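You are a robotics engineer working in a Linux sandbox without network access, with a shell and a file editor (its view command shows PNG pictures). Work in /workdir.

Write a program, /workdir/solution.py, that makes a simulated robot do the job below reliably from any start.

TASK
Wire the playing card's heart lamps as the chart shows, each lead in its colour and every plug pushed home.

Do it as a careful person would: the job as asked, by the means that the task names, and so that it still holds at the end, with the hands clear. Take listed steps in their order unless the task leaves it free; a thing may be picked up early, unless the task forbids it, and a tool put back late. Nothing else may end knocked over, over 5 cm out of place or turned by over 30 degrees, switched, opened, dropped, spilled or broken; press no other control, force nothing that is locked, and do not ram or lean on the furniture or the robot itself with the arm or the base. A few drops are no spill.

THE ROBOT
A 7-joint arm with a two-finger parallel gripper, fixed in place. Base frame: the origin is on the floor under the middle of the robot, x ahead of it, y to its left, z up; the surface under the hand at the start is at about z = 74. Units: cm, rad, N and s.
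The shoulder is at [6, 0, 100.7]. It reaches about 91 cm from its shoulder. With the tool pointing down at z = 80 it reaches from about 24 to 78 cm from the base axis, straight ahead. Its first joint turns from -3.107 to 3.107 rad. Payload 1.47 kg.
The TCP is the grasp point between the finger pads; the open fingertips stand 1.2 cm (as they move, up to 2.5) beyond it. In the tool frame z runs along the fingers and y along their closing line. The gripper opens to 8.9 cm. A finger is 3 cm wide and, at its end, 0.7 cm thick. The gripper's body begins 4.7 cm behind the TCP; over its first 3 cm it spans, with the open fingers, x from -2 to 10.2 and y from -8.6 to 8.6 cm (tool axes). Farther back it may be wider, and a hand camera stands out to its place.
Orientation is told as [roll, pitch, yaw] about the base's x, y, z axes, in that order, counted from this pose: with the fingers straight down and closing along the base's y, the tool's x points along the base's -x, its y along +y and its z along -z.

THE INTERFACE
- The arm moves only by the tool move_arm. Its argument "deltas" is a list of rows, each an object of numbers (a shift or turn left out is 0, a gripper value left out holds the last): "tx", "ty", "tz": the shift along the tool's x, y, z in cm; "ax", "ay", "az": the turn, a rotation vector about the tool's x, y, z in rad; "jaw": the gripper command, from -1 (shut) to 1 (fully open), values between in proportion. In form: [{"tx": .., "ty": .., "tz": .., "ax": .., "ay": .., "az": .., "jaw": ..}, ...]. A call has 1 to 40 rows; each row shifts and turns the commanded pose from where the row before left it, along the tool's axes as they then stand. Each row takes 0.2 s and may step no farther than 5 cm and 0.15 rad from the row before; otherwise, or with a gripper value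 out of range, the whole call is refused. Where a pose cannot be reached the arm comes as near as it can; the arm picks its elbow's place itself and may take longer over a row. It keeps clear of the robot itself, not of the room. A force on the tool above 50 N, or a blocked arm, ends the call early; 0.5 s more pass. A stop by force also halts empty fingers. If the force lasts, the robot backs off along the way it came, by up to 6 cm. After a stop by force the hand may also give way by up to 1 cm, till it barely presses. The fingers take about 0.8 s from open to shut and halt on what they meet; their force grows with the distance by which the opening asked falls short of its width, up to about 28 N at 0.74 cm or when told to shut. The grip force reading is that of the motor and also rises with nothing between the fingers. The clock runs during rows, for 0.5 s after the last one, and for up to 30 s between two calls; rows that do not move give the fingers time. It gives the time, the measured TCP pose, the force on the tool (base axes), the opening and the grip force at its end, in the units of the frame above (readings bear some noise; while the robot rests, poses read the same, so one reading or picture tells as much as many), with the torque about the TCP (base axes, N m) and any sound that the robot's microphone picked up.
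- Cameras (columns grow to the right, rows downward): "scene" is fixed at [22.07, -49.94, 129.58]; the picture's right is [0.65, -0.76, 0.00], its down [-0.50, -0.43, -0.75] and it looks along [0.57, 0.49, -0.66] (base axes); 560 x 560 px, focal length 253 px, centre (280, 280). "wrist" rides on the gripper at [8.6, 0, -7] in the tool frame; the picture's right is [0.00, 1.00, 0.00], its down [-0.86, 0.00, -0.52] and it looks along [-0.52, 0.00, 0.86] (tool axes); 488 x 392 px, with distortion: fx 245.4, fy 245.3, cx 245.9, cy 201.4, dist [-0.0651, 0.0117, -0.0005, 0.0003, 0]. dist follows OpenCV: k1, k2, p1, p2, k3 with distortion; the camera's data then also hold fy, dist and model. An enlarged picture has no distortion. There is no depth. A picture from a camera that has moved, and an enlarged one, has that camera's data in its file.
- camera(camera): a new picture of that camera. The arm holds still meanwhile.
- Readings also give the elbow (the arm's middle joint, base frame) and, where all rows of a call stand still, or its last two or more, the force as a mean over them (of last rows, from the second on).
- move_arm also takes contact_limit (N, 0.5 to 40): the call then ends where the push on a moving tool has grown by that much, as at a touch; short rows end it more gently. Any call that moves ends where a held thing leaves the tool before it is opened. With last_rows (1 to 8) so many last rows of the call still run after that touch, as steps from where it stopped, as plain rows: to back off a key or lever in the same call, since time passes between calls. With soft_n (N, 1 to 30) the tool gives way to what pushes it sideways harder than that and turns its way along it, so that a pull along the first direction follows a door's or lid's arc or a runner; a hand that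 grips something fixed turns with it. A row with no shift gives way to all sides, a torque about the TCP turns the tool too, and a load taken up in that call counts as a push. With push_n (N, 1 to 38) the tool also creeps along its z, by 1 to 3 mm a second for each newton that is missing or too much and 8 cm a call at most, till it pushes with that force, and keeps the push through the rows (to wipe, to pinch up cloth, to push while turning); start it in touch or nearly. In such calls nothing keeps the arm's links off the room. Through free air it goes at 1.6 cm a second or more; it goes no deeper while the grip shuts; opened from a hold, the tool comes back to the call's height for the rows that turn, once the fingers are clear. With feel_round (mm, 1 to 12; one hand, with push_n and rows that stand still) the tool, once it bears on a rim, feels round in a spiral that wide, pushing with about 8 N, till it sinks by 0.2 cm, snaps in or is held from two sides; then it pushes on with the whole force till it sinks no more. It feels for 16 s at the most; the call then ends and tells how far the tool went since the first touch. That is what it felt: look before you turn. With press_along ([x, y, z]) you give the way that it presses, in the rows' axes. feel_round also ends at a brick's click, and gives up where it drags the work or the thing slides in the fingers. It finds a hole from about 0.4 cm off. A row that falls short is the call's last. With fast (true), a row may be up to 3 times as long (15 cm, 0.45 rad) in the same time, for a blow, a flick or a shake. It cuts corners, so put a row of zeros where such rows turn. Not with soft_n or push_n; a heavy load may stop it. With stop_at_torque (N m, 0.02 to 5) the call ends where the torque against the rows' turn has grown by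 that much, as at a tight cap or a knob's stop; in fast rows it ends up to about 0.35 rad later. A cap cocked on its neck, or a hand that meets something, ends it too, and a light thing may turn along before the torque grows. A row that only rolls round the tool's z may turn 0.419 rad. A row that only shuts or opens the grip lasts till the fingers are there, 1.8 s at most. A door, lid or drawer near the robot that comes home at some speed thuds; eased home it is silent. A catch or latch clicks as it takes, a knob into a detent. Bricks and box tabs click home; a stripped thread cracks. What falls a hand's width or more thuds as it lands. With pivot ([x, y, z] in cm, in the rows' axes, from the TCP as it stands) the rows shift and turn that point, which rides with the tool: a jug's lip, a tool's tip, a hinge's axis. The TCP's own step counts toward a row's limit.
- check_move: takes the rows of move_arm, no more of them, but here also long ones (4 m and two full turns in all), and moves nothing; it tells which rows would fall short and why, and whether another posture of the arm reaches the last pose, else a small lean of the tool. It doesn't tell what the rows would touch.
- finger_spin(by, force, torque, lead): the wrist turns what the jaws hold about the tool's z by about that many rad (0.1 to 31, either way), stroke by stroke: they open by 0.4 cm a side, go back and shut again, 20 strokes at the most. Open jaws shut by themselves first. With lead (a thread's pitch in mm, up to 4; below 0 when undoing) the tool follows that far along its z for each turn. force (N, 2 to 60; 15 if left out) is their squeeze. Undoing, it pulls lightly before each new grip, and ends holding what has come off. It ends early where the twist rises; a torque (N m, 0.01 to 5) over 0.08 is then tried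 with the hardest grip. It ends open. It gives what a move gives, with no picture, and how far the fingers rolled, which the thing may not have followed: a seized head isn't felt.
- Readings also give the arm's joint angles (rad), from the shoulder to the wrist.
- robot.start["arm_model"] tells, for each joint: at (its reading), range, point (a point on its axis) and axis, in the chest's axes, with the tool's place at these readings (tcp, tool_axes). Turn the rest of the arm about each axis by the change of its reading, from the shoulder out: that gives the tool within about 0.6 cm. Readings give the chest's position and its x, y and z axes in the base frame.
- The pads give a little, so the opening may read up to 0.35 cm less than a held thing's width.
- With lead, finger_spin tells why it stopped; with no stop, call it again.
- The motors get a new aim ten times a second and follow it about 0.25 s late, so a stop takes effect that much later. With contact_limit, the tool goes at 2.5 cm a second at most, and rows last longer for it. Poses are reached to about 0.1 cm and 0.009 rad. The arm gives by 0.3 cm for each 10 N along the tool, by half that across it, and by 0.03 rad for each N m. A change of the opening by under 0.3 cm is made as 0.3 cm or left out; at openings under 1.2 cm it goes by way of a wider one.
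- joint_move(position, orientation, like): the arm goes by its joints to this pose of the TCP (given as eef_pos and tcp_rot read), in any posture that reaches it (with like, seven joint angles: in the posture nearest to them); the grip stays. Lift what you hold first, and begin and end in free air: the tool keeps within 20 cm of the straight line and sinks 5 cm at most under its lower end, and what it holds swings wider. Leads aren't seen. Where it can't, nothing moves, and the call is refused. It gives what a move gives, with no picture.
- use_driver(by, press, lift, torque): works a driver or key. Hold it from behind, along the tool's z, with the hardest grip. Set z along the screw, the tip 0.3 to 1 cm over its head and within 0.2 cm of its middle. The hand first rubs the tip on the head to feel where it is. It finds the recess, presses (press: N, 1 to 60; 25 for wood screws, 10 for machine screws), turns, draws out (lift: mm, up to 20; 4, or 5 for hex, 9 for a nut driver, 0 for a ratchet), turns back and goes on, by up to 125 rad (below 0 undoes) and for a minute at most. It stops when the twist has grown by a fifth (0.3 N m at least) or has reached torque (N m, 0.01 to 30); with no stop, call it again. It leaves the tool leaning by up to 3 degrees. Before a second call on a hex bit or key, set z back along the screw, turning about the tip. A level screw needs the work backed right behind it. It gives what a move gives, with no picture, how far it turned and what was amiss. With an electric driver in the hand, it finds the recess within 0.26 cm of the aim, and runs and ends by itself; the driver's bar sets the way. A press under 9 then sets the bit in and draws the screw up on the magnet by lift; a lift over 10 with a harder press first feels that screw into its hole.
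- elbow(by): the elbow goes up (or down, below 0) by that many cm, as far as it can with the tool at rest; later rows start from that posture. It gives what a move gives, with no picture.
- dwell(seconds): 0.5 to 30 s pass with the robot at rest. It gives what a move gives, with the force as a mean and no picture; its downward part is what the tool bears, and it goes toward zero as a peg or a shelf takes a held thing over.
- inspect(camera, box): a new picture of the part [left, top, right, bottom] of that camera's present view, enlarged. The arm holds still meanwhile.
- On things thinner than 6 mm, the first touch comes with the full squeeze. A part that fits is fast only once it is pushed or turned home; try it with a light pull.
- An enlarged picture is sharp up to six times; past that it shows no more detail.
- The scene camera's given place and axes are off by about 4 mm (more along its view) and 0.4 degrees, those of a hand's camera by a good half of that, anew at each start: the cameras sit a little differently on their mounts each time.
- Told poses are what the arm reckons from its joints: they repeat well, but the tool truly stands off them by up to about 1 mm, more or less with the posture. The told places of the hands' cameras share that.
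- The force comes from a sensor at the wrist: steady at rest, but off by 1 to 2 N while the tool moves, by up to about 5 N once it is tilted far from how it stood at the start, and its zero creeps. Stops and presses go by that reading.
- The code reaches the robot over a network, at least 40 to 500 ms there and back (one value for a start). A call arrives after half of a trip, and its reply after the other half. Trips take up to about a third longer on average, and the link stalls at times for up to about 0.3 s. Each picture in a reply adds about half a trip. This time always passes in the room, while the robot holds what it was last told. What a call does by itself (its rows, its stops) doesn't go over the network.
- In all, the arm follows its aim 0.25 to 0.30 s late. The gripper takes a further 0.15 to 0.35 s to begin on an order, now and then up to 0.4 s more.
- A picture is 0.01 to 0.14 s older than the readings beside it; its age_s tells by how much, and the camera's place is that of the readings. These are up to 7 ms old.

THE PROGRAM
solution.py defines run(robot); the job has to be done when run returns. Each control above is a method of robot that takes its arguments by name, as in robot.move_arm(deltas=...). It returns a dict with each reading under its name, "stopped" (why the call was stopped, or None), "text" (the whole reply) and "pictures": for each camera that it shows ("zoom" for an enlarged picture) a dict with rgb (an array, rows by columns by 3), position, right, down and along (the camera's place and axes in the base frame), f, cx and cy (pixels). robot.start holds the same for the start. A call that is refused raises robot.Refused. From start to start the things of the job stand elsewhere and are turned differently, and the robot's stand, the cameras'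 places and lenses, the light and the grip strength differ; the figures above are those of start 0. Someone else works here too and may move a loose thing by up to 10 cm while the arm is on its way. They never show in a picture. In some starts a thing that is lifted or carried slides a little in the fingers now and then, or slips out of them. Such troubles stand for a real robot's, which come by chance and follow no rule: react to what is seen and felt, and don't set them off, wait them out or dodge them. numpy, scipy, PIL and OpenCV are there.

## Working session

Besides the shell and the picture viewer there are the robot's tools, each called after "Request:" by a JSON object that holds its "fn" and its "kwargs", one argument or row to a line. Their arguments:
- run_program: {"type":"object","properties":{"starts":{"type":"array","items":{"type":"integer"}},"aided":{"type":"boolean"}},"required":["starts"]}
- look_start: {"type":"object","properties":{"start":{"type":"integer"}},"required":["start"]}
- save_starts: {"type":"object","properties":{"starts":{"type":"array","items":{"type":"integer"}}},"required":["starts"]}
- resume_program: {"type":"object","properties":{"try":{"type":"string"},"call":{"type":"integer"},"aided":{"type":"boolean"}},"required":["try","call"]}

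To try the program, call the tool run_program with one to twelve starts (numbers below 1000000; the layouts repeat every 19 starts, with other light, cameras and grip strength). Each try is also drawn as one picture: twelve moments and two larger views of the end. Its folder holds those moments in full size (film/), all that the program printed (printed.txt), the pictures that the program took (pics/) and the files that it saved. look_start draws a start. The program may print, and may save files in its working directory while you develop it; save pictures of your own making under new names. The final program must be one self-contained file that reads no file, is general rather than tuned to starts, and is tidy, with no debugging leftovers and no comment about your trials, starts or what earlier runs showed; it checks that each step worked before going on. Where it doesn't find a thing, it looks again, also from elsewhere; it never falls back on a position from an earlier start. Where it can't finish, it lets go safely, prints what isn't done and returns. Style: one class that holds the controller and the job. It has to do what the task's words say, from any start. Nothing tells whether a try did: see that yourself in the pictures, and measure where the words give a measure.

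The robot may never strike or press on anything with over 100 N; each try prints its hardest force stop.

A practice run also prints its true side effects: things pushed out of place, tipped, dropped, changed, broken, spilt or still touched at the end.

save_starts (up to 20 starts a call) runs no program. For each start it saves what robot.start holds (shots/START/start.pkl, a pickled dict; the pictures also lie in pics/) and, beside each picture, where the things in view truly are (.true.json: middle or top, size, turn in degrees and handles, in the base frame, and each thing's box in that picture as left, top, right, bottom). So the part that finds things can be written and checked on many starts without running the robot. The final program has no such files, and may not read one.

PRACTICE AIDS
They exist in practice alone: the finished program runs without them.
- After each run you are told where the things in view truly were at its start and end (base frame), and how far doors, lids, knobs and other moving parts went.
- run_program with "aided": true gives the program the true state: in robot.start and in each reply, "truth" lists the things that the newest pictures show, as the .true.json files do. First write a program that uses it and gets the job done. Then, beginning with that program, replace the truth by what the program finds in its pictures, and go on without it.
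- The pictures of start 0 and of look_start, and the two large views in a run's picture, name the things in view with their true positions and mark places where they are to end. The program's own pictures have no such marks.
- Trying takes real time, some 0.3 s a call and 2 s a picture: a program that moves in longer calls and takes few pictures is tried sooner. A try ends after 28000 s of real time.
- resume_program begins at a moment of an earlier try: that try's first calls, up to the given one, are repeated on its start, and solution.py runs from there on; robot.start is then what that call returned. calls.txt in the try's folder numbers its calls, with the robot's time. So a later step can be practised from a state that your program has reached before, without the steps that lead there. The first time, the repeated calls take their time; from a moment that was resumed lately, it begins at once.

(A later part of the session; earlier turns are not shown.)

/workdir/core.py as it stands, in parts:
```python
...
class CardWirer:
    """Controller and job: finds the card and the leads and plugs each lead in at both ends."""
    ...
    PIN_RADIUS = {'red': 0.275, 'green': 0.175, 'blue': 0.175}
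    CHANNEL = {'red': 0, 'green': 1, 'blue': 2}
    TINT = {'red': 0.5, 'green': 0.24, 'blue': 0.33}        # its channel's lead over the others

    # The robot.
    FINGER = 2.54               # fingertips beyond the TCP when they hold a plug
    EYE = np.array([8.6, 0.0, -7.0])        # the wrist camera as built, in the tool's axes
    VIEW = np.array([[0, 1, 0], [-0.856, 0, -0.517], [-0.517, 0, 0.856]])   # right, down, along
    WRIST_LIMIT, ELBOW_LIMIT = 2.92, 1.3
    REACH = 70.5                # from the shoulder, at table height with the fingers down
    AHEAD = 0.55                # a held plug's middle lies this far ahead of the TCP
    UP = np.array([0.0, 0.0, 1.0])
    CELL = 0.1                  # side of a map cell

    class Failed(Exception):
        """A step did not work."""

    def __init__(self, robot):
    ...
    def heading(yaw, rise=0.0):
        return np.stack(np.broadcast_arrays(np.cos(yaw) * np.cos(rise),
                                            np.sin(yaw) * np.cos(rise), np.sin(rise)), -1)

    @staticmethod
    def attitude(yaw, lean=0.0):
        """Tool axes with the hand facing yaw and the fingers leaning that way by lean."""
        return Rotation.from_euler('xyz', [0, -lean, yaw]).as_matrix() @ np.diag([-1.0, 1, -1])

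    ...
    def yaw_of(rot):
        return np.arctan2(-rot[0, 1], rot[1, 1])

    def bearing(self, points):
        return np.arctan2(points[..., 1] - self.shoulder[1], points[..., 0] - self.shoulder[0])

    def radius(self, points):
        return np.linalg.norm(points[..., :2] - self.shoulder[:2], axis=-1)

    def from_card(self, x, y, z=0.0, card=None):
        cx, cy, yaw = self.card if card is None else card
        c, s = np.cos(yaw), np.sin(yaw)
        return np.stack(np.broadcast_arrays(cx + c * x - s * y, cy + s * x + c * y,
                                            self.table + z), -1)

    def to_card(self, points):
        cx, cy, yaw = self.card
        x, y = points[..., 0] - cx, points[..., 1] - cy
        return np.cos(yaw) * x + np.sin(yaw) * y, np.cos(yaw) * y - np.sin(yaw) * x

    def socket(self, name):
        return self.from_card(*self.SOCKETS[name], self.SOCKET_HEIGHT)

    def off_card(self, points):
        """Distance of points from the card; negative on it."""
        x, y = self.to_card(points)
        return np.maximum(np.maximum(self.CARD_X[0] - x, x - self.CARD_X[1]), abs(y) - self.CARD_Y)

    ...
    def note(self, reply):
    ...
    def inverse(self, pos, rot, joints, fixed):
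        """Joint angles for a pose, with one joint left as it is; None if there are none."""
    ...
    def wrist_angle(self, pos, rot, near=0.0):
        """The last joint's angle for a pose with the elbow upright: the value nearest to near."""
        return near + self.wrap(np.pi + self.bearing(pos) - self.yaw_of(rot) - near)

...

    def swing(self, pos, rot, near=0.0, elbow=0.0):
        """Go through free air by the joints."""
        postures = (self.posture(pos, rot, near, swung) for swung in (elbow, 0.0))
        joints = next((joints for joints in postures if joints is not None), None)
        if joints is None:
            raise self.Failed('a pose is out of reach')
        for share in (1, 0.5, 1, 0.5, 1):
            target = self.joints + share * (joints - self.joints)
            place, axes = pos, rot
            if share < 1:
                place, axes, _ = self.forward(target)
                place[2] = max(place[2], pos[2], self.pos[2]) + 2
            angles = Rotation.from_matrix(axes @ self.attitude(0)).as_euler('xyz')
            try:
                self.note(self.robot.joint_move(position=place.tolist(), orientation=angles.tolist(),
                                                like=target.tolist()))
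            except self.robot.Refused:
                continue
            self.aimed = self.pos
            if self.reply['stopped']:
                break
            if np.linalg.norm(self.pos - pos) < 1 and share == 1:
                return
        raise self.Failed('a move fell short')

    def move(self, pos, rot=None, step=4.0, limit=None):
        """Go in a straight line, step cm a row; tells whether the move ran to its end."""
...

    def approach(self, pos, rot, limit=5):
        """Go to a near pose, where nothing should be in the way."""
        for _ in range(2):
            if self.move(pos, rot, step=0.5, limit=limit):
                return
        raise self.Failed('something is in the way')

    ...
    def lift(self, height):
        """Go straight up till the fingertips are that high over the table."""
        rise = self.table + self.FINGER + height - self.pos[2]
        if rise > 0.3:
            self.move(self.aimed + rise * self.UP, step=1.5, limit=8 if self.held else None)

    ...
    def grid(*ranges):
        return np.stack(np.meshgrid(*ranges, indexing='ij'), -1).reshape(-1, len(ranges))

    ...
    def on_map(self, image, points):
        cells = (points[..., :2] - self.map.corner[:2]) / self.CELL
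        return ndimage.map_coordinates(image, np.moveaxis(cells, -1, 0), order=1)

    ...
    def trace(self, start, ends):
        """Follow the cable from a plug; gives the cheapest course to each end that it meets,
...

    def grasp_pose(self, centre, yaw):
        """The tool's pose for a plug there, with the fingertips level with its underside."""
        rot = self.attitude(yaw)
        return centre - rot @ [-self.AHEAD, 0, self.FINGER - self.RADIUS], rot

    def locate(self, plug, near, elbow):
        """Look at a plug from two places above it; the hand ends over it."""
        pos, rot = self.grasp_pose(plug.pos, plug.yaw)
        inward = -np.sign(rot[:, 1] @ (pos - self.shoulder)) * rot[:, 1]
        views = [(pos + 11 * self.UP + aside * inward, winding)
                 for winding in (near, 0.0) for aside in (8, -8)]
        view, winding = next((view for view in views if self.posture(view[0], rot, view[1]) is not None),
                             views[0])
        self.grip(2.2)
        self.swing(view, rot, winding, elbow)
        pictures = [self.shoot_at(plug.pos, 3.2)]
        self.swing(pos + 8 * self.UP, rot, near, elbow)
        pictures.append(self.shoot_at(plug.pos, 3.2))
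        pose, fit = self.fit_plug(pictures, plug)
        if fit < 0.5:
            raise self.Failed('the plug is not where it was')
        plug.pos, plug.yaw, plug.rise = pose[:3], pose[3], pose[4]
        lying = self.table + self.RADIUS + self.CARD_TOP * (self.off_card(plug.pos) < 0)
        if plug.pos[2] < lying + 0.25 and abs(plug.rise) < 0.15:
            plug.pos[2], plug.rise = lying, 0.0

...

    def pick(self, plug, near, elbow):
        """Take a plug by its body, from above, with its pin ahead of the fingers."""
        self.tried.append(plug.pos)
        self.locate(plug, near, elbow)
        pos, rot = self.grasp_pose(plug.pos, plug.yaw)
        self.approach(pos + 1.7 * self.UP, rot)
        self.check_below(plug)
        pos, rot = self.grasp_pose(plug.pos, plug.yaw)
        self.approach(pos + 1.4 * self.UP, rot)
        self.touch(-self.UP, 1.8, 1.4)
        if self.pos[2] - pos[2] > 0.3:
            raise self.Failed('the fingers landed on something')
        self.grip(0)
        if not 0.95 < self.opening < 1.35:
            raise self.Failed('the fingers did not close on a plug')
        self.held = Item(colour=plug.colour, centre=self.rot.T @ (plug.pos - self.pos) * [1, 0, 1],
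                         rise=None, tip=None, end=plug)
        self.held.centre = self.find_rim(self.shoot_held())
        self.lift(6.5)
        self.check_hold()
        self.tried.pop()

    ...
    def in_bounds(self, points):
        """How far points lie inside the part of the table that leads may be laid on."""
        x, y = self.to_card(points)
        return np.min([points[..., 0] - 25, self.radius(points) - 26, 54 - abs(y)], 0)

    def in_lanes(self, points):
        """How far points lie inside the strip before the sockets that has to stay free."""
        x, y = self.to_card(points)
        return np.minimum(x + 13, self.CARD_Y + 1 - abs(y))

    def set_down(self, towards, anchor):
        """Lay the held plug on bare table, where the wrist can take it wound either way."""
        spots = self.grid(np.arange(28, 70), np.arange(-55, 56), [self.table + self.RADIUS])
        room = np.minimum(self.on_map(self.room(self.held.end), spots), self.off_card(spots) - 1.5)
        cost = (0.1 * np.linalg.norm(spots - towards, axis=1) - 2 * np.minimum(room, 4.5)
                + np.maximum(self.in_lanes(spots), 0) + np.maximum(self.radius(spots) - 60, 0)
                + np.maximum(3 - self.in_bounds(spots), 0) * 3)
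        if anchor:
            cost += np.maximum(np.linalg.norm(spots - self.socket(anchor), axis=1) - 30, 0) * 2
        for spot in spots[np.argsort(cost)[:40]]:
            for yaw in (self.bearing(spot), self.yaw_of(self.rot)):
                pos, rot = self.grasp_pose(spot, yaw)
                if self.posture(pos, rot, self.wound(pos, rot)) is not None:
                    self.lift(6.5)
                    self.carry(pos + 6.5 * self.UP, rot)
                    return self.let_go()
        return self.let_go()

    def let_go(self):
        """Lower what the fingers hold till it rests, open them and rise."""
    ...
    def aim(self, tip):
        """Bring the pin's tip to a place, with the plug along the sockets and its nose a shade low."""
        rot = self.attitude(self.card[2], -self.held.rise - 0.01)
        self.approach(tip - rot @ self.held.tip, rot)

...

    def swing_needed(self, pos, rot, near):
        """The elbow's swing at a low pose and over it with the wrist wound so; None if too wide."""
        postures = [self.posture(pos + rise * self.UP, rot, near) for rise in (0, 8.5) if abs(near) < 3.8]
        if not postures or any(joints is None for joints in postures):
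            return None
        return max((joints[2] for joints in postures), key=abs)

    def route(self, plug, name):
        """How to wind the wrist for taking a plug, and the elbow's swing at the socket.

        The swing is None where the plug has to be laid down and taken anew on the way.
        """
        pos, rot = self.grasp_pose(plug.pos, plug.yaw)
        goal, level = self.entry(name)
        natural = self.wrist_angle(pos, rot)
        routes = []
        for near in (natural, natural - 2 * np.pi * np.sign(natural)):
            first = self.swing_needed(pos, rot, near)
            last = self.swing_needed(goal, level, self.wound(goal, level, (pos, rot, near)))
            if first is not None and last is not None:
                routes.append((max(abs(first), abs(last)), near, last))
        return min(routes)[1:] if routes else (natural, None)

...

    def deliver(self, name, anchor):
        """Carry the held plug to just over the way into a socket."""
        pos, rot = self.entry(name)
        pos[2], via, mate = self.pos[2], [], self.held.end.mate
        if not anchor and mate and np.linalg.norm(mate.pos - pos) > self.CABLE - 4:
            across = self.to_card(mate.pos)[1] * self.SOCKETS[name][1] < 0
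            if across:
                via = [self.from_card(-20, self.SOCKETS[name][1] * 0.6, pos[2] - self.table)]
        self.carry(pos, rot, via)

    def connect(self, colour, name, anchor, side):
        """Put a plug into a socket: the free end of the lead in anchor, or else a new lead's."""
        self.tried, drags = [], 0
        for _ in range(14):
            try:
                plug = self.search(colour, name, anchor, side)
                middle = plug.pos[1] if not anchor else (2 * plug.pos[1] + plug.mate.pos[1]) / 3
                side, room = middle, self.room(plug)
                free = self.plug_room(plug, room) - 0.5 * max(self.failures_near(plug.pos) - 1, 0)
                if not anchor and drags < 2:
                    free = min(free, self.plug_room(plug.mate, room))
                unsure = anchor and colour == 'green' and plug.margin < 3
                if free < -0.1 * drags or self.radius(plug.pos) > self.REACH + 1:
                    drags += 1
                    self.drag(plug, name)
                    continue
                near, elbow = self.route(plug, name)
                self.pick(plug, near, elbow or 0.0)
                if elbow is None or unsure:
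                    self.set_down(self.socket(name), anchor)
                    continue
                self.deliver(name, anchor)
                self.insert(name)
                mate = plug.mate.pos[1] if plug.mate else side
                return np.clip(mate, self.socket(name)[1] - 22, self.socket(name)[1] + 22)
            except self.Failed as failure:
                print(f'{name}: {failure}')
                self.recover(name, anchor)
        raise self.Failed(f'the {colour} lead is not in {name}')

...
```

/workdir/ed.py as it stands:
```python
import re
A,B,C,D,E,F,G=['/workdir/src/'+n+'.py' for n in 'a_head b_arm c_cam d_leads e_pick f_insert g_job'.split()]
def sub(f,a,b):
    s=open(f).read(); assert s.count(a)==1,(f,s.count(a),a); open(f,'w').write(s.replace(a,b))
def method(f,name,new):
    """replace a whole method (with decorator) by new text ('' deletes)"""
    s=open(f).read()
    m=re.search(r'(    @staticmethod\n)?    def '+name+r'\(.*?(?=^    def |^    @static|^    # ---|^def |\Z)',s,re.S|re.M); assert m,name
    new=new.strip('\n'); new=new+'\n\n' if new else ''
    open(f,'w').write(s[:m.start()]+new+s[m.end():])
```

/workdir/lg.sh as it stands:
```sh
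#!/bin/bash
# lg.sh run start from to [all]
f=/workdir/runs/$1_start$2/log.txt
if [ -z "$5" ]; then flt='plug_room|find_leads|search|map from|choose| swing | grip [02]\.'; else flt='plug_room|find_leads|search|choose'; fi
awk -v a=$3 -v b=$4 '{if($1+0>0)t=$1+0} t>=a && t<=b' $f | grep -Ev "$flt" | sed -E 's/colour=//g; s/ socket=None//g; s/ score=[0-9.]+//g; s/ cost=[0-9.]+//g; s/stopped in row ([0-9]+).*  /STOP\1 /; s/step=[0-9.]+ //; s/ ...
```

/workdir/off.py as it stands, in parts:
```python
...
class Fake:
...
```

```bash
cd /workdir && python3 - <<'EOF'
from ed import *
sub(A,"    WRIST_LIMIT, ELBOW_LIMIT = 2.92, 1.3\n","    WRIST_LIMIT = 2.95          # the last joint is kept this side of its stop\n")
method(A,'attitude','''
    @staticmethod
    def attitude(yaw, lean=0.0, roll=0.0):
        """Tool axes with the hand facing yaw, the fingers leaning that way and rolled about it."""
        return Rotation.from_euler('yxz', [-lean, roll, yaw]).as_matrix() @ np.diag([-1.0, 1, -1])
''')
method(B,'posture','''
    def posture(self, pos, rot, near=0.0):
        """Joint angles for a pose, with the wrist wound as near to near as the pose allows.

        The elbow swings out as far as keeps the last joint off its stop. Gives None where
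        that is not enough or the pose is out of reach.
        """
        guess = [self.bearing(pos), 0.4, 0, 1.5, 0, 1.2, self.wrist_angle(pos, rot, near)]
        joints = self.inverse(pos, rot, guess, 2)
        if joints is None or abs(joints[6]) > self.WRIST_LIMIT + 0.65:
            return None
        while joints is not None and abs(joints[6]) > self.WRIST_LIMIT + 1e-6:
            joints[6] = np.sign(joints[6]) * max(self.WRIST_LIMIT, abs(joints[6]) - 0.08)
            joints = self.inverse(pos, rot, joints, 6)
        if joints is None or joints[3] < 0.35:
            return None
        inside = (joints > self.arm.range[:, 0] + 0.05) & (joints < self.arm.range[:, 1] - 0.05)
        return joints if inside.all() else None

    def feasible(self, pos, rot, near, height):
        """Whether the wrist can be wound so at a pose and up to that height over it."""
        return all(self.posture(pos + rise * self.UP, rot, near) is not None for rise in (0, height))
''')
sub(B,"def swing(self, pos, rot, near=0.0, elbow=0.0):","def swing(self, pos, rot, near=0.0):")
sub(B,"""        postures = (self.posture(pos, rot, near, swung) for swung in (elbow, 0.0))
        joints = next((joints for joints in postures if joints is not None), None)
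""","""        joints = self.posture(pos, rot, near)
""")
sub(B,'''"""Go through free air by the joints."""''','''"""Go through free air by the joints, by way of a halfway posture if need be."""''')
sub(B,"    def approach(self","""    def ease_wrist(self):
        \"\"\"Let the elbow swing out farther till the last joint is off its stop.\"\"\"
        for _ in range(3):
            if abs(self.joints[6]) < self.WRIST_LIMIT + 0.03:
                return
            self.note(self.robot.elbow(by=-2.0))

    def approach(self""")
sub(E,"def locate(self, plug, near, elbow):","def locate(self, plug, near):")
sub(E,"self.swing(view, rot, winding, elbow)","self.swing(view, rot, winding)")
sub(E,"self.swing(pos + 8 * self.UP, rot, near, elbow)","self.swing(pos + 8 * self.UP, rot, near)")
sub(E,"def pick(self, plug, near, elbow):","def pick(self, plug, near):")
sub(E,"self.locate(plug, near, elbow)","self.locate(plug, near)")
sub(E,"rise=None, tip=None, end=plug)","rise=None, tip=None, roll=0.0, end=plug)")
method(E,'carry','''
    def carry(self, pos, rot):
        """Carry the plug through the air, stopping if its cable pulls."""
        for _ in range(3):
            start = self.pos
            if self.move(pos, rot, step=2.0, limit=5):
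                self.ease_wrist()
                if np.linalg.norm(self.pos - pos) > 1 or np.trace(self.rot.T @ rot) < 2.99:
                    raise self.Failed('the carry fell short')
                return
            if self.opening < 0.9 or np.linalg.norm(self.pos - start) < 1.5:
                break
        raise self.Failed('the carry was stopped')
''')
method(E,'set_down','''
    def set_down(self, name, anchor):
        """Lay the held plug on bare table, turned so that it is easy to bring to a socket."""
        spots = self.grid(np.arange(28, 70), np.arange(-55, 56), [self.table + self.RADIUS])
        room = np.minimum(self.on_map(self.room(self.held.end), spots), self.off_card(spots) - 1.5)
        cost = (0.1 * np.linalg.norm(spots - self.socket(name), axis=1) - 2 * np.minimum(room, 4.5)
                + np.maximum(self.in_lanes(spots), 0) + np.maximum(self.radius(spots) - 60, 0)
                + np.maximum(3 - self.in_bounds(spots), 0) * 3)
        if anchor:
            cost += np.maximum(np.linalg.norm(spots - self.socket(anchor), axis=1) - 30, 0) * 2
        spots, side = spots[np.argsort(cost)[:12]], -np.sign(self.bearing(self.socket(name)))
        choices = [(spot, self.bearing(spot) + side * turn) for turn in (0.3, 0.1, -0.3) for spot in spots]
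        for spot, yaw in choices + [(spot, self.yaw_of(self.rot)) for spot in spots]:
            pos, rot = self.grasp_pose(spot, yaw)
            if self.feasible(pos, rot, self.wound(pos, rot), 6.5):
                self.lift(6.5)
                self.carry(pos + 6.5 * self.UP, rot)
                break
        self.let_go()
''')
sub(F,"rot = self.attitude(self.card[2], -self.held.rise - 0.01)","rot = self.attitude(self.card[2], -self.held.rise - 0.01, self.held.roll)")
method(G,'entry','''
    def entry(self, name, start=None):
        """How to come before a socket with a plug: the tool's pose, its roll and its winding.

        The hand rolls about the plug where the wrist alone would not turn far enough.
        """
        centre = self.socket(name) - 5.1 * self.heading(self.card[2])
        wound = self.wound(*self.grasp_pose(centre, self.card[2]), start)
        roll = np.sign(wound) * np.clip((abs(wound) - 3.25) / 1.5, 0, 0.24)
        return *self.grasp_pose(centre, self.card[2], roll), roll, wound
''')
method(E,'grasp_pose','''
    def grasp_pose(self, centre, yaw, roll=0.0):
        """The tool's pose for a plug there, with the fingertips level with its underside."""
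        rot = self.attitude(yaw, 0.0, roll)
        return centre - rot @ [-self.AHEAD, 0, self.FINGER - self.RADIUS], rot
''')
method(G,'swing_needed','')
method(G,'route','''
    def route(self, plug, name):
        """How to wind the wrist for taking a plug, and whether it then gets to the socket."""
        pos, rot = self.grasp_pose(plug.pos, plug.yaw)
        natural = self.wrist_angle(pos, rot)
        routes = []
        for near in (natural, natural - 2 * np.pi * np.sign(natural)):
            goal, level, _, wound = self.entry(name, (pos, rot, near))
            if (self.feasible(pos, rot, near, 8) and self.feasible(goal, level, wound, 5.2)
                    and self.feasible(goal + 3.7 * self.heading(self.card[2]), level, wound, 0)):
                routes.append((max(abs(near) + 0.1, abs(wound)), near))
        return (min(routes)[1], True) if routes else (natural, False)
''')
method(G,'deliver','''
    def deliver(self, name, anchor):
        """Carry the held plug to just over the way into a socket."""
        pos, rot, self.held.roll, _ = self.entry(name)
        pos[2], mate = self.pos[2], self.held.end.mate
        if not anchor and mate and np.linalg.norm(mate.pos - pos) > self.CABLE - 4:
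            if self.to_card(mate.pos)[1] * self.SOCKETS[name][1] < 0:
                self.carry(self.from_card(-16, self.SOCKETS[name][1] * 0.6, pos[2] - self.table), self.rot)
        self.carry(pos, rot)
''')
sub(G,"""                near, elbow = self.route(plug, name)
                self.pick(plug, near, elbow or 0.0)
                if elbow is None or unsure:
                    self.set_down(self.socket(name), anchor)""","""                near, direct = self.route(plug, name)
                self.pick(plug, near)
                if unsure or not direct:
                    self.set_down(name, anchor)""")
sub(G,"self.set_down(self.socket(name), anchor)","self.set_down(name, anchor)")
EOF
cat > t14.py <<'EOF'
from off import *
w=CardWirer(Fake(0)); t=time.time()
for y0 in (-12,3):
  w.card=np.array([56.3,y0,0.])
  for name in w.SOCKETS:
    out=''
    for p in ((42,-25),(42,0),(45,25),(62,-35),(62,30)):
        for d in (-1.5,-.7,-.4,0,.4,.7,1.5):
            pos=np.r_[p,74.6]; near,ok=w.route(Item(pos=pos,yaw=w.bearing(pos)+d),name)
            out+=('+' if near>0 else '-') if ok else ('R' if w.feasible(*w.grasp_pose(pos,w.bearing(pos)+d),near,8) else 'X')
        out+=' '
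    print(y0,'%-18s'%name,out)
print(time.time()-t)
EOF
python3 t14.py; for s in 1; do W=170 ./lg.sh 017 1 0 1200 | grep -E "push_home|press|depth|find_ring|held|>insert" | sed -E 's/ end=.*//; s/ j \[[^]]*\]//; s/\(0.00,[^)]*\)//' | head -40; done
```

```text
-12 3 IN               ----+++ ----+++ ----+++ ----+++ ----+++ 
-12 3 OUT              ----+++ ----+++ ----+++ ----+++ ----+++ 
-12 battery            ---++++ ---++++ ---++++ ---++++ ---++++ 
-12 button             ---++++ ---++++ ---++++ ---++++ ---++++ 
-12 2 IN               ---++++ ---++++ ---++++ ---++++ --+++++ 
-12 2 OUT              --+++++ --+++++ --+++++ ---++++ --+++++ 
-12 4 IN               ----+++ ----+++ ----+++ ----+++ ----+++ 
-12 controller POWER   ---++++ ---++++ ---++++ ---++++ ---++++ 
-12 controller BUTTON  ---++++ ---++++ ---++++ ---++++ ---++++ 
-12 controller OUT     ---++++ ---++++ ---++++ ---++++ ---++++ 
-12 1 IN               ---++++ ---++++ ---++++ ---++++ ---++++ 
-12 1 OUT              RR+++++ RR+++++ RR+++++ RRR++++ RR+++++ 
3 3 IN               ----+++ ----+++ ----+++ ----+++ ----+++ 
3 3 OUT              ----+++ ----+++ ----+++ ----+++ ----+++ 
3 battery            ----+++ ----+++ ----+++ ----+++ ----+++ 
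3 button             ----+++ ----+++ ----+++ ----+++ ----+++ 
3 2 IN               ---++++ ---++++ ---++++ ---++++ ---++++ 
3 2 OUT              ---++++ ---++++ ---++++ ---++++ ---++++ 
3 4 IN               ----+++ ----+++ ----+++ ----+++ ----+++ 
3 controller POWER   ----+++ ----+++ ----+++ ----+++ ----+++ 
3 controller BUTTON  ----+++ ----+++ ----+++ ----+++ ----+++ 
3 controller OUT     ----+++ ----+++ ----+++ ----+++ ----+++ 
3 1 IN               ---++++ ---++++ ---++++ ---++++ ---++++ 
3 1 OUT              ---++++ ---++++ ---++++ ---++++ ---++++ 
15.189368963241577
 held {green centre=[-0.55,0,1.96] rise=-0.00 tip=[-3.35,0.0,1.96]
162 >insert 2 OUT
164 find_ring <pic 30> [56.2,-18.47,76.0] green -> [56.2,-18.33,75.92]
169 depth [56.2,-18.33,75.92] -> -0.08
171 find_ring <pic 31> [56.12,-18.33,75.98] green -> [56.12,-18.37,75.96]
171 >push_home [56.12,-18.37,75.96] False
177 press 18 -> None @ [54.22,-18.35,77.93] F [-17.6,2.0,5.9] o 1.15 SNAP #98
178 press 15  -> None @ [54.22,-18.35,77.92] F [-15.2,1.3,4.9] o 1.15 #99
178 depth [56.12,-18.37,75.96] -> 1.41
180 press -4  -> None @ [53.89,-18.33,77.91] F [4.1,-1.7,-4.3] o 1.15 #100
180 depth [56.12,-18.37,75.96] -> 1.11
180 push_home -> False
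180 depth [56.12,-18.37,75.96] -> 1.11
184 find_ring <pic 32> [56.2,-18.47,76.0] green -> [56.2,-18.37,75.9]
189 depth [56.2,-18.37,75.9] -> -0.07
191 find_ring <pic 33> [56.13,-18.37,75.96] green -> [56.13,-18.37,76.0]
191 >push_home [56.13,-18.37,76.0] True
194 depth [56.13,-18.37,76.0] -> 0.40
197 press 18 -> None @ [54.22,-18.36,77.94] F [-18.0,2.2,6.2] o 1.11 SNAP #111
198 press 15  -> None @ [54.22,-18.35,77.93] F [-15.3,1.3,5.0] o 1.11 #112
198 depth [56.13,-18.37,76.0] -> 1.39
200 press -4  -> None @ [53.86,-18.34,77.95] F [4.8,-0.9,-4.5] o 1.15 #113
200 depth [56.13,-18.37,76.0] -> 1.06
200 push_home -> False
200 depth [56.13,-18.37,76.0] -> 1.06
204 find_ring <pic 34> [56.2,-18.47,76.0] green -> [56.2,-18.33,75.88]
210 depth [56.2,-18.33,75.88] -> -0.04
211 find_ring <pic 35> [56.15,-18.33,75.92] green -> [56.15,-18.35,75.94]
211 >push_home [56.15,-18.35,75.94] True
215 depth [56.15,-18.35,75.94] -> 0.36
217 press 18 -> None @ [54.26,-18.35,77.92] F [-17.8,2.2,6.7] o 1.11 SNAP #124
218 press 15  -> None @ [54.26,-18.35,77.92] F [-14.9,1.5,5.1] o 1.11 #125
218 depth [56.15,-18.35,75.94] -> 1.40
220 press -4  -> None @ [53.9,-18.32,77.87] F [5.2,-1.4,-4.4] o 1.11 #126
220 depth [56.15,-18.35,75.94] -> 1.08
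220 push_home -> False
220 depth [56.15,-18.35,75.94] -> 1.08
225 find_ring <pic 36> [56.2,-18.47,76.0] green -> [56.2,-18.35,75.9]
230 depth [56.2,-18.35,75.9] -> -0.04
231 find_ring <pic 37> [56.15,-18.35,75.94] green -> [56.15,-18.35,75.94]
```

```bash
cd /workdir && wc -l src/*.py && cat build.sh && cat src/a_head.py src/b_arm.py
```

```text
  128 src/a_head.py
  146 src/b_arm.py
  172 src/c_cam.py
  169 src/d_leads.py
  333 src/e_pick.py
  122 src/f_insert.py
  124 src/g_job.py
 1194 total
#!/bin/bash
cd /workdir; cat src/*.py > core.py
if [ "$1" = final ]; then cp core.py solution.py; else cat core.py dev.py $1 > solution.py; fi
python3 -m py_compile solution.py && wc -l solution.py
"""Wire the heart lamps of the playing card as its chart shows.

Lengths are in cm, angles in rad, forces in N, and places in the robot's base frame.
"""
from types import SimpleNamespace as Item

import cv2
import numpy as np
from scipy import ndimage, optimize
from scipy.spatial.transform import Rotation


class CardWirer:
    """Controller and job: finds the card and the leads and plugs each lead in at both ends."""

    # The chart: each lead's colour and the two sockets that it joins, in working order.
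    CHART = (('green', '2 OUT', '3 IN'), ('green', '3 OUT', '4 IN'), ('green', '2 IN', '1 OUT'),
             ('red', 'battery', 'controller POWER'), ('blue', 'button', 'controller BUTTON'),
             ('green', '1 IN', 'controller OUT'))

    # The card in its own frame: the origin is on the table under the middle of the front
    # modules' socket faces, x points into the sockets and y to the left.
    SOCKETS = {'3 IN': (0, 16.2), '3 OUT': (0, 12.6), 'battery': (0, 4.2), 'button': (0, -4.7),
               '2 IN': (0, -12.6), '2 OUT': (0, -16.2), '4 IN': (15.6, 16.2),
               'controller POWER': (15.6, 3.6), 'controller BUTTON': (15.6, 0),
               'controller OUT': (15.6, -3.6), '1 IN': (15.6, -12.6), '1 OUT': (15.6, -16.2)}
    MODULES = ((0, 14.4, 6.8), (0, 4.2, 6.8), (0, -4.7, 4.8), (0, -14.4, 6.8),
               (15.6, 14.4, 6.8), (15.6, 0, 10.8), (15.6, -14.4, 6.8))     # face x, y, width
    MODULE_DEPTH, MODULE_TOP, SOCKET_HEIGHT = 6.2, 3.6, 2.0
    CARD_X, CARD_Y, CARD_TOP = (-6.8, 22.4), 20.2, 0.6
    RING = {'red': 0.36, 'green': 0.26, 'blue': 0.26}       # radius of the ring round a socket

    # A lead. A plug's place is the middle of its body; its axis points towards its pin.
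    CABLE, BODY, RADIUS, BOOT = 40.0, 2.8, 0.58, 1.2
    PIN = {'red': 1.0, 'green': 1.4, 'blue': 1.4}
    PIN_RADIUS = {'red': 0.275, 'green': 0.175, 'blue': 0.175}
    CHANNEL = {'red': 0, 'green': 1, 'blue': 2}
    TINT = {'red': 0.5, 'green': 0.24, 'blue': 0.33}        # its channel's lead over the others

    # The robot.
    FINGER = 2.54               # fingertips beyond the TCP when they hold a plug
    EYE = np.array([8.6, 0.0, -7.0])        # the wrist camera as built, in the tool's axes
    VIEW = np.array([[0, 1, 0], [-0.856, 0, -0.517], [-0.517, 0, 0.856]])   # right, down, along
    WRIST_LIMIT = 2.95          # the last joint is kept this side of its stop
    REACH = 70.5                # from the shoulder, at table height with the fingers down
    AHEAD = 0.55                # a held plug's middle lies this far ahead of the TCP
    UP = np.array([0.0, 0.0, 1.0])
    CELL = 0.1                  # side of a map cell

    class Failed(Exception):
        """A step did not work."""

    def __init__(self, robot):
        self.robot = robot
        self.snapped = False            # whether a plug was heard to snap home
        self.note(robot.start)
        self.aimed = self.pos           # where the arm was last told to be
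        model, chest = robot.start['arm_model'], np.array(robot.start['chest position'])
        self.arm = Item(at=np.array(model['at']), range=np.array(model['range']),
                        points=np.array(model['point']) + chest,
                        axes=np.array([self.unit(a) for a in model['axis']]),
                        tcp=np.array(model['tcp']) + chest, tool=np.array(model['tool_axes']).T)
        self.shoulder = self.arm.points[1]
        self.table = 74.0               # as stated; refined by touch
        self.eye = self.EYE             # refined by a look at the fingers
        self.white = np.ones(3)
        self.card = None
        self.seated = {}                # socket -> colour of the plug in it
        self.map = None
        self.held = None                # the plug in the fingers
        self.tried = []                 # places where a grip has failed

    # ------------------------------------------------------------------ geometry

    @staticmethod
    def unit(vector):
        return np.asarray(vector, float) / np.linalg.norm(vector, axis=-1, keepdims=True)

    @staticmethod
    def wrap(angle):
        return (angle + np.pi) % (2 * np.pi) - np.pi

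    @staticmethod
    def heading(yaw, rise=0.0):
        return np.stack(np.broadcast_arrays(np.cos(yaw) * np.cos(rise),
                                            np.sin(yaw) * np.cos(rise), np.sin(rise)), -1)

    @staticmethod
    def attitude(yaw, lean=0.0, roll=0.0):
        """Tool axes with the hand facing yaw, the fingers leaning that way and rolled about it."""
        return Rotation.from_euler('yxz', [-lean, roll, yaw]).as_matrix() @ np.diag([-1.0, 1, -1])

    @staticmethod
    def yaw_of(rot):
        return np.arctan2(-rot[0, 1], rot[1, 1])

    def bearing(self, points):
        return np.arctan2(points[..., 1] - self.shoulder[1], points[..., 0] - self.shoulder[0])

    def radius(self, points):
        return np.linalg.norm(points[..., :2] - self.shoulder[:2], axis=-1)

    def from_card(self, x, y, z=0.0, card=None):
        cx, cy, yaw = self.card if card is None else card
        c, s = np.cos(yaw), np.sin(yaw)
        return np.stack(np.broadcast_arrays(cx + c * x - s * y, cy + s * x + c * y,
                                            self.table + z), -1)

    def to_card(self, points):
        cx, cy, yaw = self.card
        x, y = points[..., 0] - cx, points[..., 1] - cy
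        return np.cos(yaw) * x + np.sin(yaw) * y, np.cos(yaw) * y - np.sin(yaw) * x

    def socket(self, name):
        return self.from_card(*self.SOCKETS[name], self.SOCKET_HEIGHT)

    def off_card(self, points):
        """Distance of points from the card; negative on it."""
        x, y = self.to_card(points)
        return np.maximum(np.maximum(self.CARD_X[0] - x, x - self.CARD_X[1]), abs(y) - self.CARD_Y)

    def off_modules(self, points):
        """Distance of points from the nearest module; negative over one."""
        x, y = self.to_card(points)
        return np.min([np.maximum(np.maximum(face - x, x - face - self.MODULE_DEPTH),
                                  abs(y - middle) - width / 2)
                       for face, middle, width in self.MODULES], 0)

    # ------------------------------------------------------------------ arm

    def note(self, reply):
        self.reply = reply
        self.pos = np.array(reply['eef_pos'], float)
        self.rot = Rotation.from_euler('xyz', reply['tcp_rot']).as_matrix() @ self.attitude(0)
        self.joints = np.array(reply['joint angles'], float)
        self.opening = reply['opening']
        self.snapped |= 'snap' in reply['text']
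        return reply

    def forward(self, joints):
        """Tool place, tool axes and Jacobian at these joint angles."""
        turn, shift, points, axes = np.eye(3), np.zeros(3), [], []
        for point, axis, angle in zip(self.arm.points, self.arm.axes, joints - self.arm.at):
            points.append(turn @ point + shift)
            axes.append(turn @ axis)
            step = cv2.Rodrigues(axes[-1] * angle)[0]
            turn, shift = step @ turn, step @ (shift - points[-1]) + points[-1]
        pos = turn @ self.arm.tcp + shift
        jacobian = np.vstack([np.cross(axes, pos - np.array(points)).T, 30 * np.array(axes).T])
        return pos, turn @ self.arm.tool, jacobian

    def inverse(self, pos, rot, joints, fixed):
        """Joint angles for a pose, with one joint left as it is; None if there are none."""
        joints, free = np.array(joints, float), np.arange(7) != fixed
        for _ in range(40):
            at, axes, jacobian = self.forward(joints)
            error = np.r_[pos - at, 30 * Rotation.from_matrix(rot @ axes.T).as_rotvec()]
            if np.linalg.norm(error) < 0.02:
                return joints
            jacobian = jacobian[:, free]
            step = jacobian.T @ np.linalg.solve(jacobian @ jacobian.T + 0.5 * np.eye(6), error)
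            joints[free] += step * min(1, 0.3 / abs(step).max())
        return None

    def wrist_angle(self, pos, rot, near=0.0):
        """The last joint's angle for a pose with the elbow upright: the value nearest to near."""
        return near + self.wrap(np.pi + self.bearing(pos) - self.yaw_of(rot) - near)

    def posture(self, pos, rot, near=0.0):
        """Joint angles for a pose, with the wrist wound as near to near as the pose allows.

        The elbow swings out as far as keeps the last joint off its stop. Gives None where
        that is not enough or the pose is out of reach.
        """
        guess = [self.bearing(pos), 0.4, 0, 1.5, 0, 1.2, self.wrist_angle(pos, rot, near)]
        joints = self.inverse(pos, rot, guess, 2)
        if joints is None or abs(joints[6]) > self.WRIST_LIMIT + 0.65:
            return None
        while joints is not None and abs(joints[6]) > self.WRIST_LIMIT + 1e-6:
            joints[6] = np.sign(joints[6]) * max(self.WRIST_LIMIT, abs(joints[6]) - 0.08)
            joints = self.inverse(pos, rot, joints, 6)
        if joints is None or joints[3] < 0.35:
            return None
        inside = (joints > self.arm.range[:, 0] + 0.05) & (joints < self.arm.range[:, 1] - 0.05)
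        return joints if inside.all() else None

    def feasible(self, pos, rot, near, height):
        """Whether the wrist can be wound so at a pose and up to that height over it."""
        return all(self.posture(pos + rise * self.UP, rot, near) is not None for rise in (0, height))

    def swing(self, pos, rot, near=0.0):
        """Go through free air by the joints, by way of a halfway posture if need be."""
        joints = self.posture(pos, rot, near)
        if joints is None:
            raise self.Failed('a pose is out of reach')
        for share in (1, 0.5, 1, 0.5, 1):
            target = self.joints + share * (joints - self.joints)
            place, axes = pos, rot
            if share < 1:
                place, axes, _ = self.forward(target)
                place[2] = max(place[2], pos[2], self.pos[2]) + 2
            angles = Rotation.from_matrix(axes @ self.attitude(0)).as_euler('xyz')
            try:
                self.note(self.robot.joint_move(position=place.tolist(), orientation=angles.tolist(),
                                                like=target.tolist()))
            except self.robot.Refused:
                continue
            self.aimed = self.pos
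            if self.reply['stopped']:
                break
            if np.linalg.norm(self.pos - pos) < 1 and share == 1:
                return
        raise self.Failed('a move fell short')

    def move(self, pos, rot=None, step=4.0, limit=None):
        """Go in a straight line, step cm a row; tells whether the move ran to its end."""
        rot = self.rot if rot is None else rot
        shift, turn = pos - self.aimed, Rotation.from_matrix(self.rot.T @ rot).as_rotvec()
        count = int(max(np.linalg.norm(shift) / step, np.linalg.norm(turn) / 0.12)) + 1
        rows = []
        for row in range(count):
            axes = self.rot @ Rotation.from_rotvec(turn * row / count).as_matrix()
            values = np.r_[axes.T @ shift, turn] / count
            rows.append(dict(zip(('tx', 'ty', 'tz', 'ax', 'ay', 'az'), values.tolist())))
        guard = {} if limit is None else {'contact_limit': float(limit)}
        for first in range(0, len(rows), 40):
            if self.note(self.robot.move_arm(deltas=rows[first:first + 40], **guard))['stopped']:
                self.aimed = self.pos
                return False
        self.aimed = pos + 0.4 * (self.pos - pos)
        return True

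    def ease_wrist(self):
        """Let the elbow swing out farther till the last joint is off its stop."""
        for _ in range(3):
            if abs(self.joints[6]) < self.WRIST_LIMIT + 0.03:
                return
            self.note(self.robot.elbow(by=-2.0))

    def approach(self, pos, rot, limit=5):
        """Go to a near pose, where nothing should be in the way."""
        for _ in range(2):
            if self.move(pos, rot, step=0.5, limit=limit):
                return
        raise self.Failed('something is in the way')

    def touch(self, way, distance, expected=np.inf):
        """Creep along way till the tool bears on something; tells whether it does.

        A stop short of the expected distance counts only if a second try ends there too.
        """
        start, rot = self.pos, self.rot
        goal = self.aimed + way * distance
        while not self.move(goal, rot, step=0.13, limit=2.5):
            gone = (self.pos - start) @ way
            if gone > expected - 0.15:
                return True
            expected, last = np.inf, gone
            if self.move(goal, rot, step=0.13, limit=2.5):
                break
            if (self.pos - start) @ way < last + 0.08:
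                return True
        return False

    def lift(self, height):
        """Go straight up till the fingertips are that high over the table."""
        rise = self.table + self.FINGER + height - self.pos[2]
        if rise > 0.3:
            self.move(self.aimed + rise * self.UP, step=1.5, limit=8 if self.held else None)

    def grip(self, width):
        if abs(width - self.opening) > 0.15:
            self.note(self.robot.move_arm(deltas=[{'jaw': width / 4.45 - 1}]))
```

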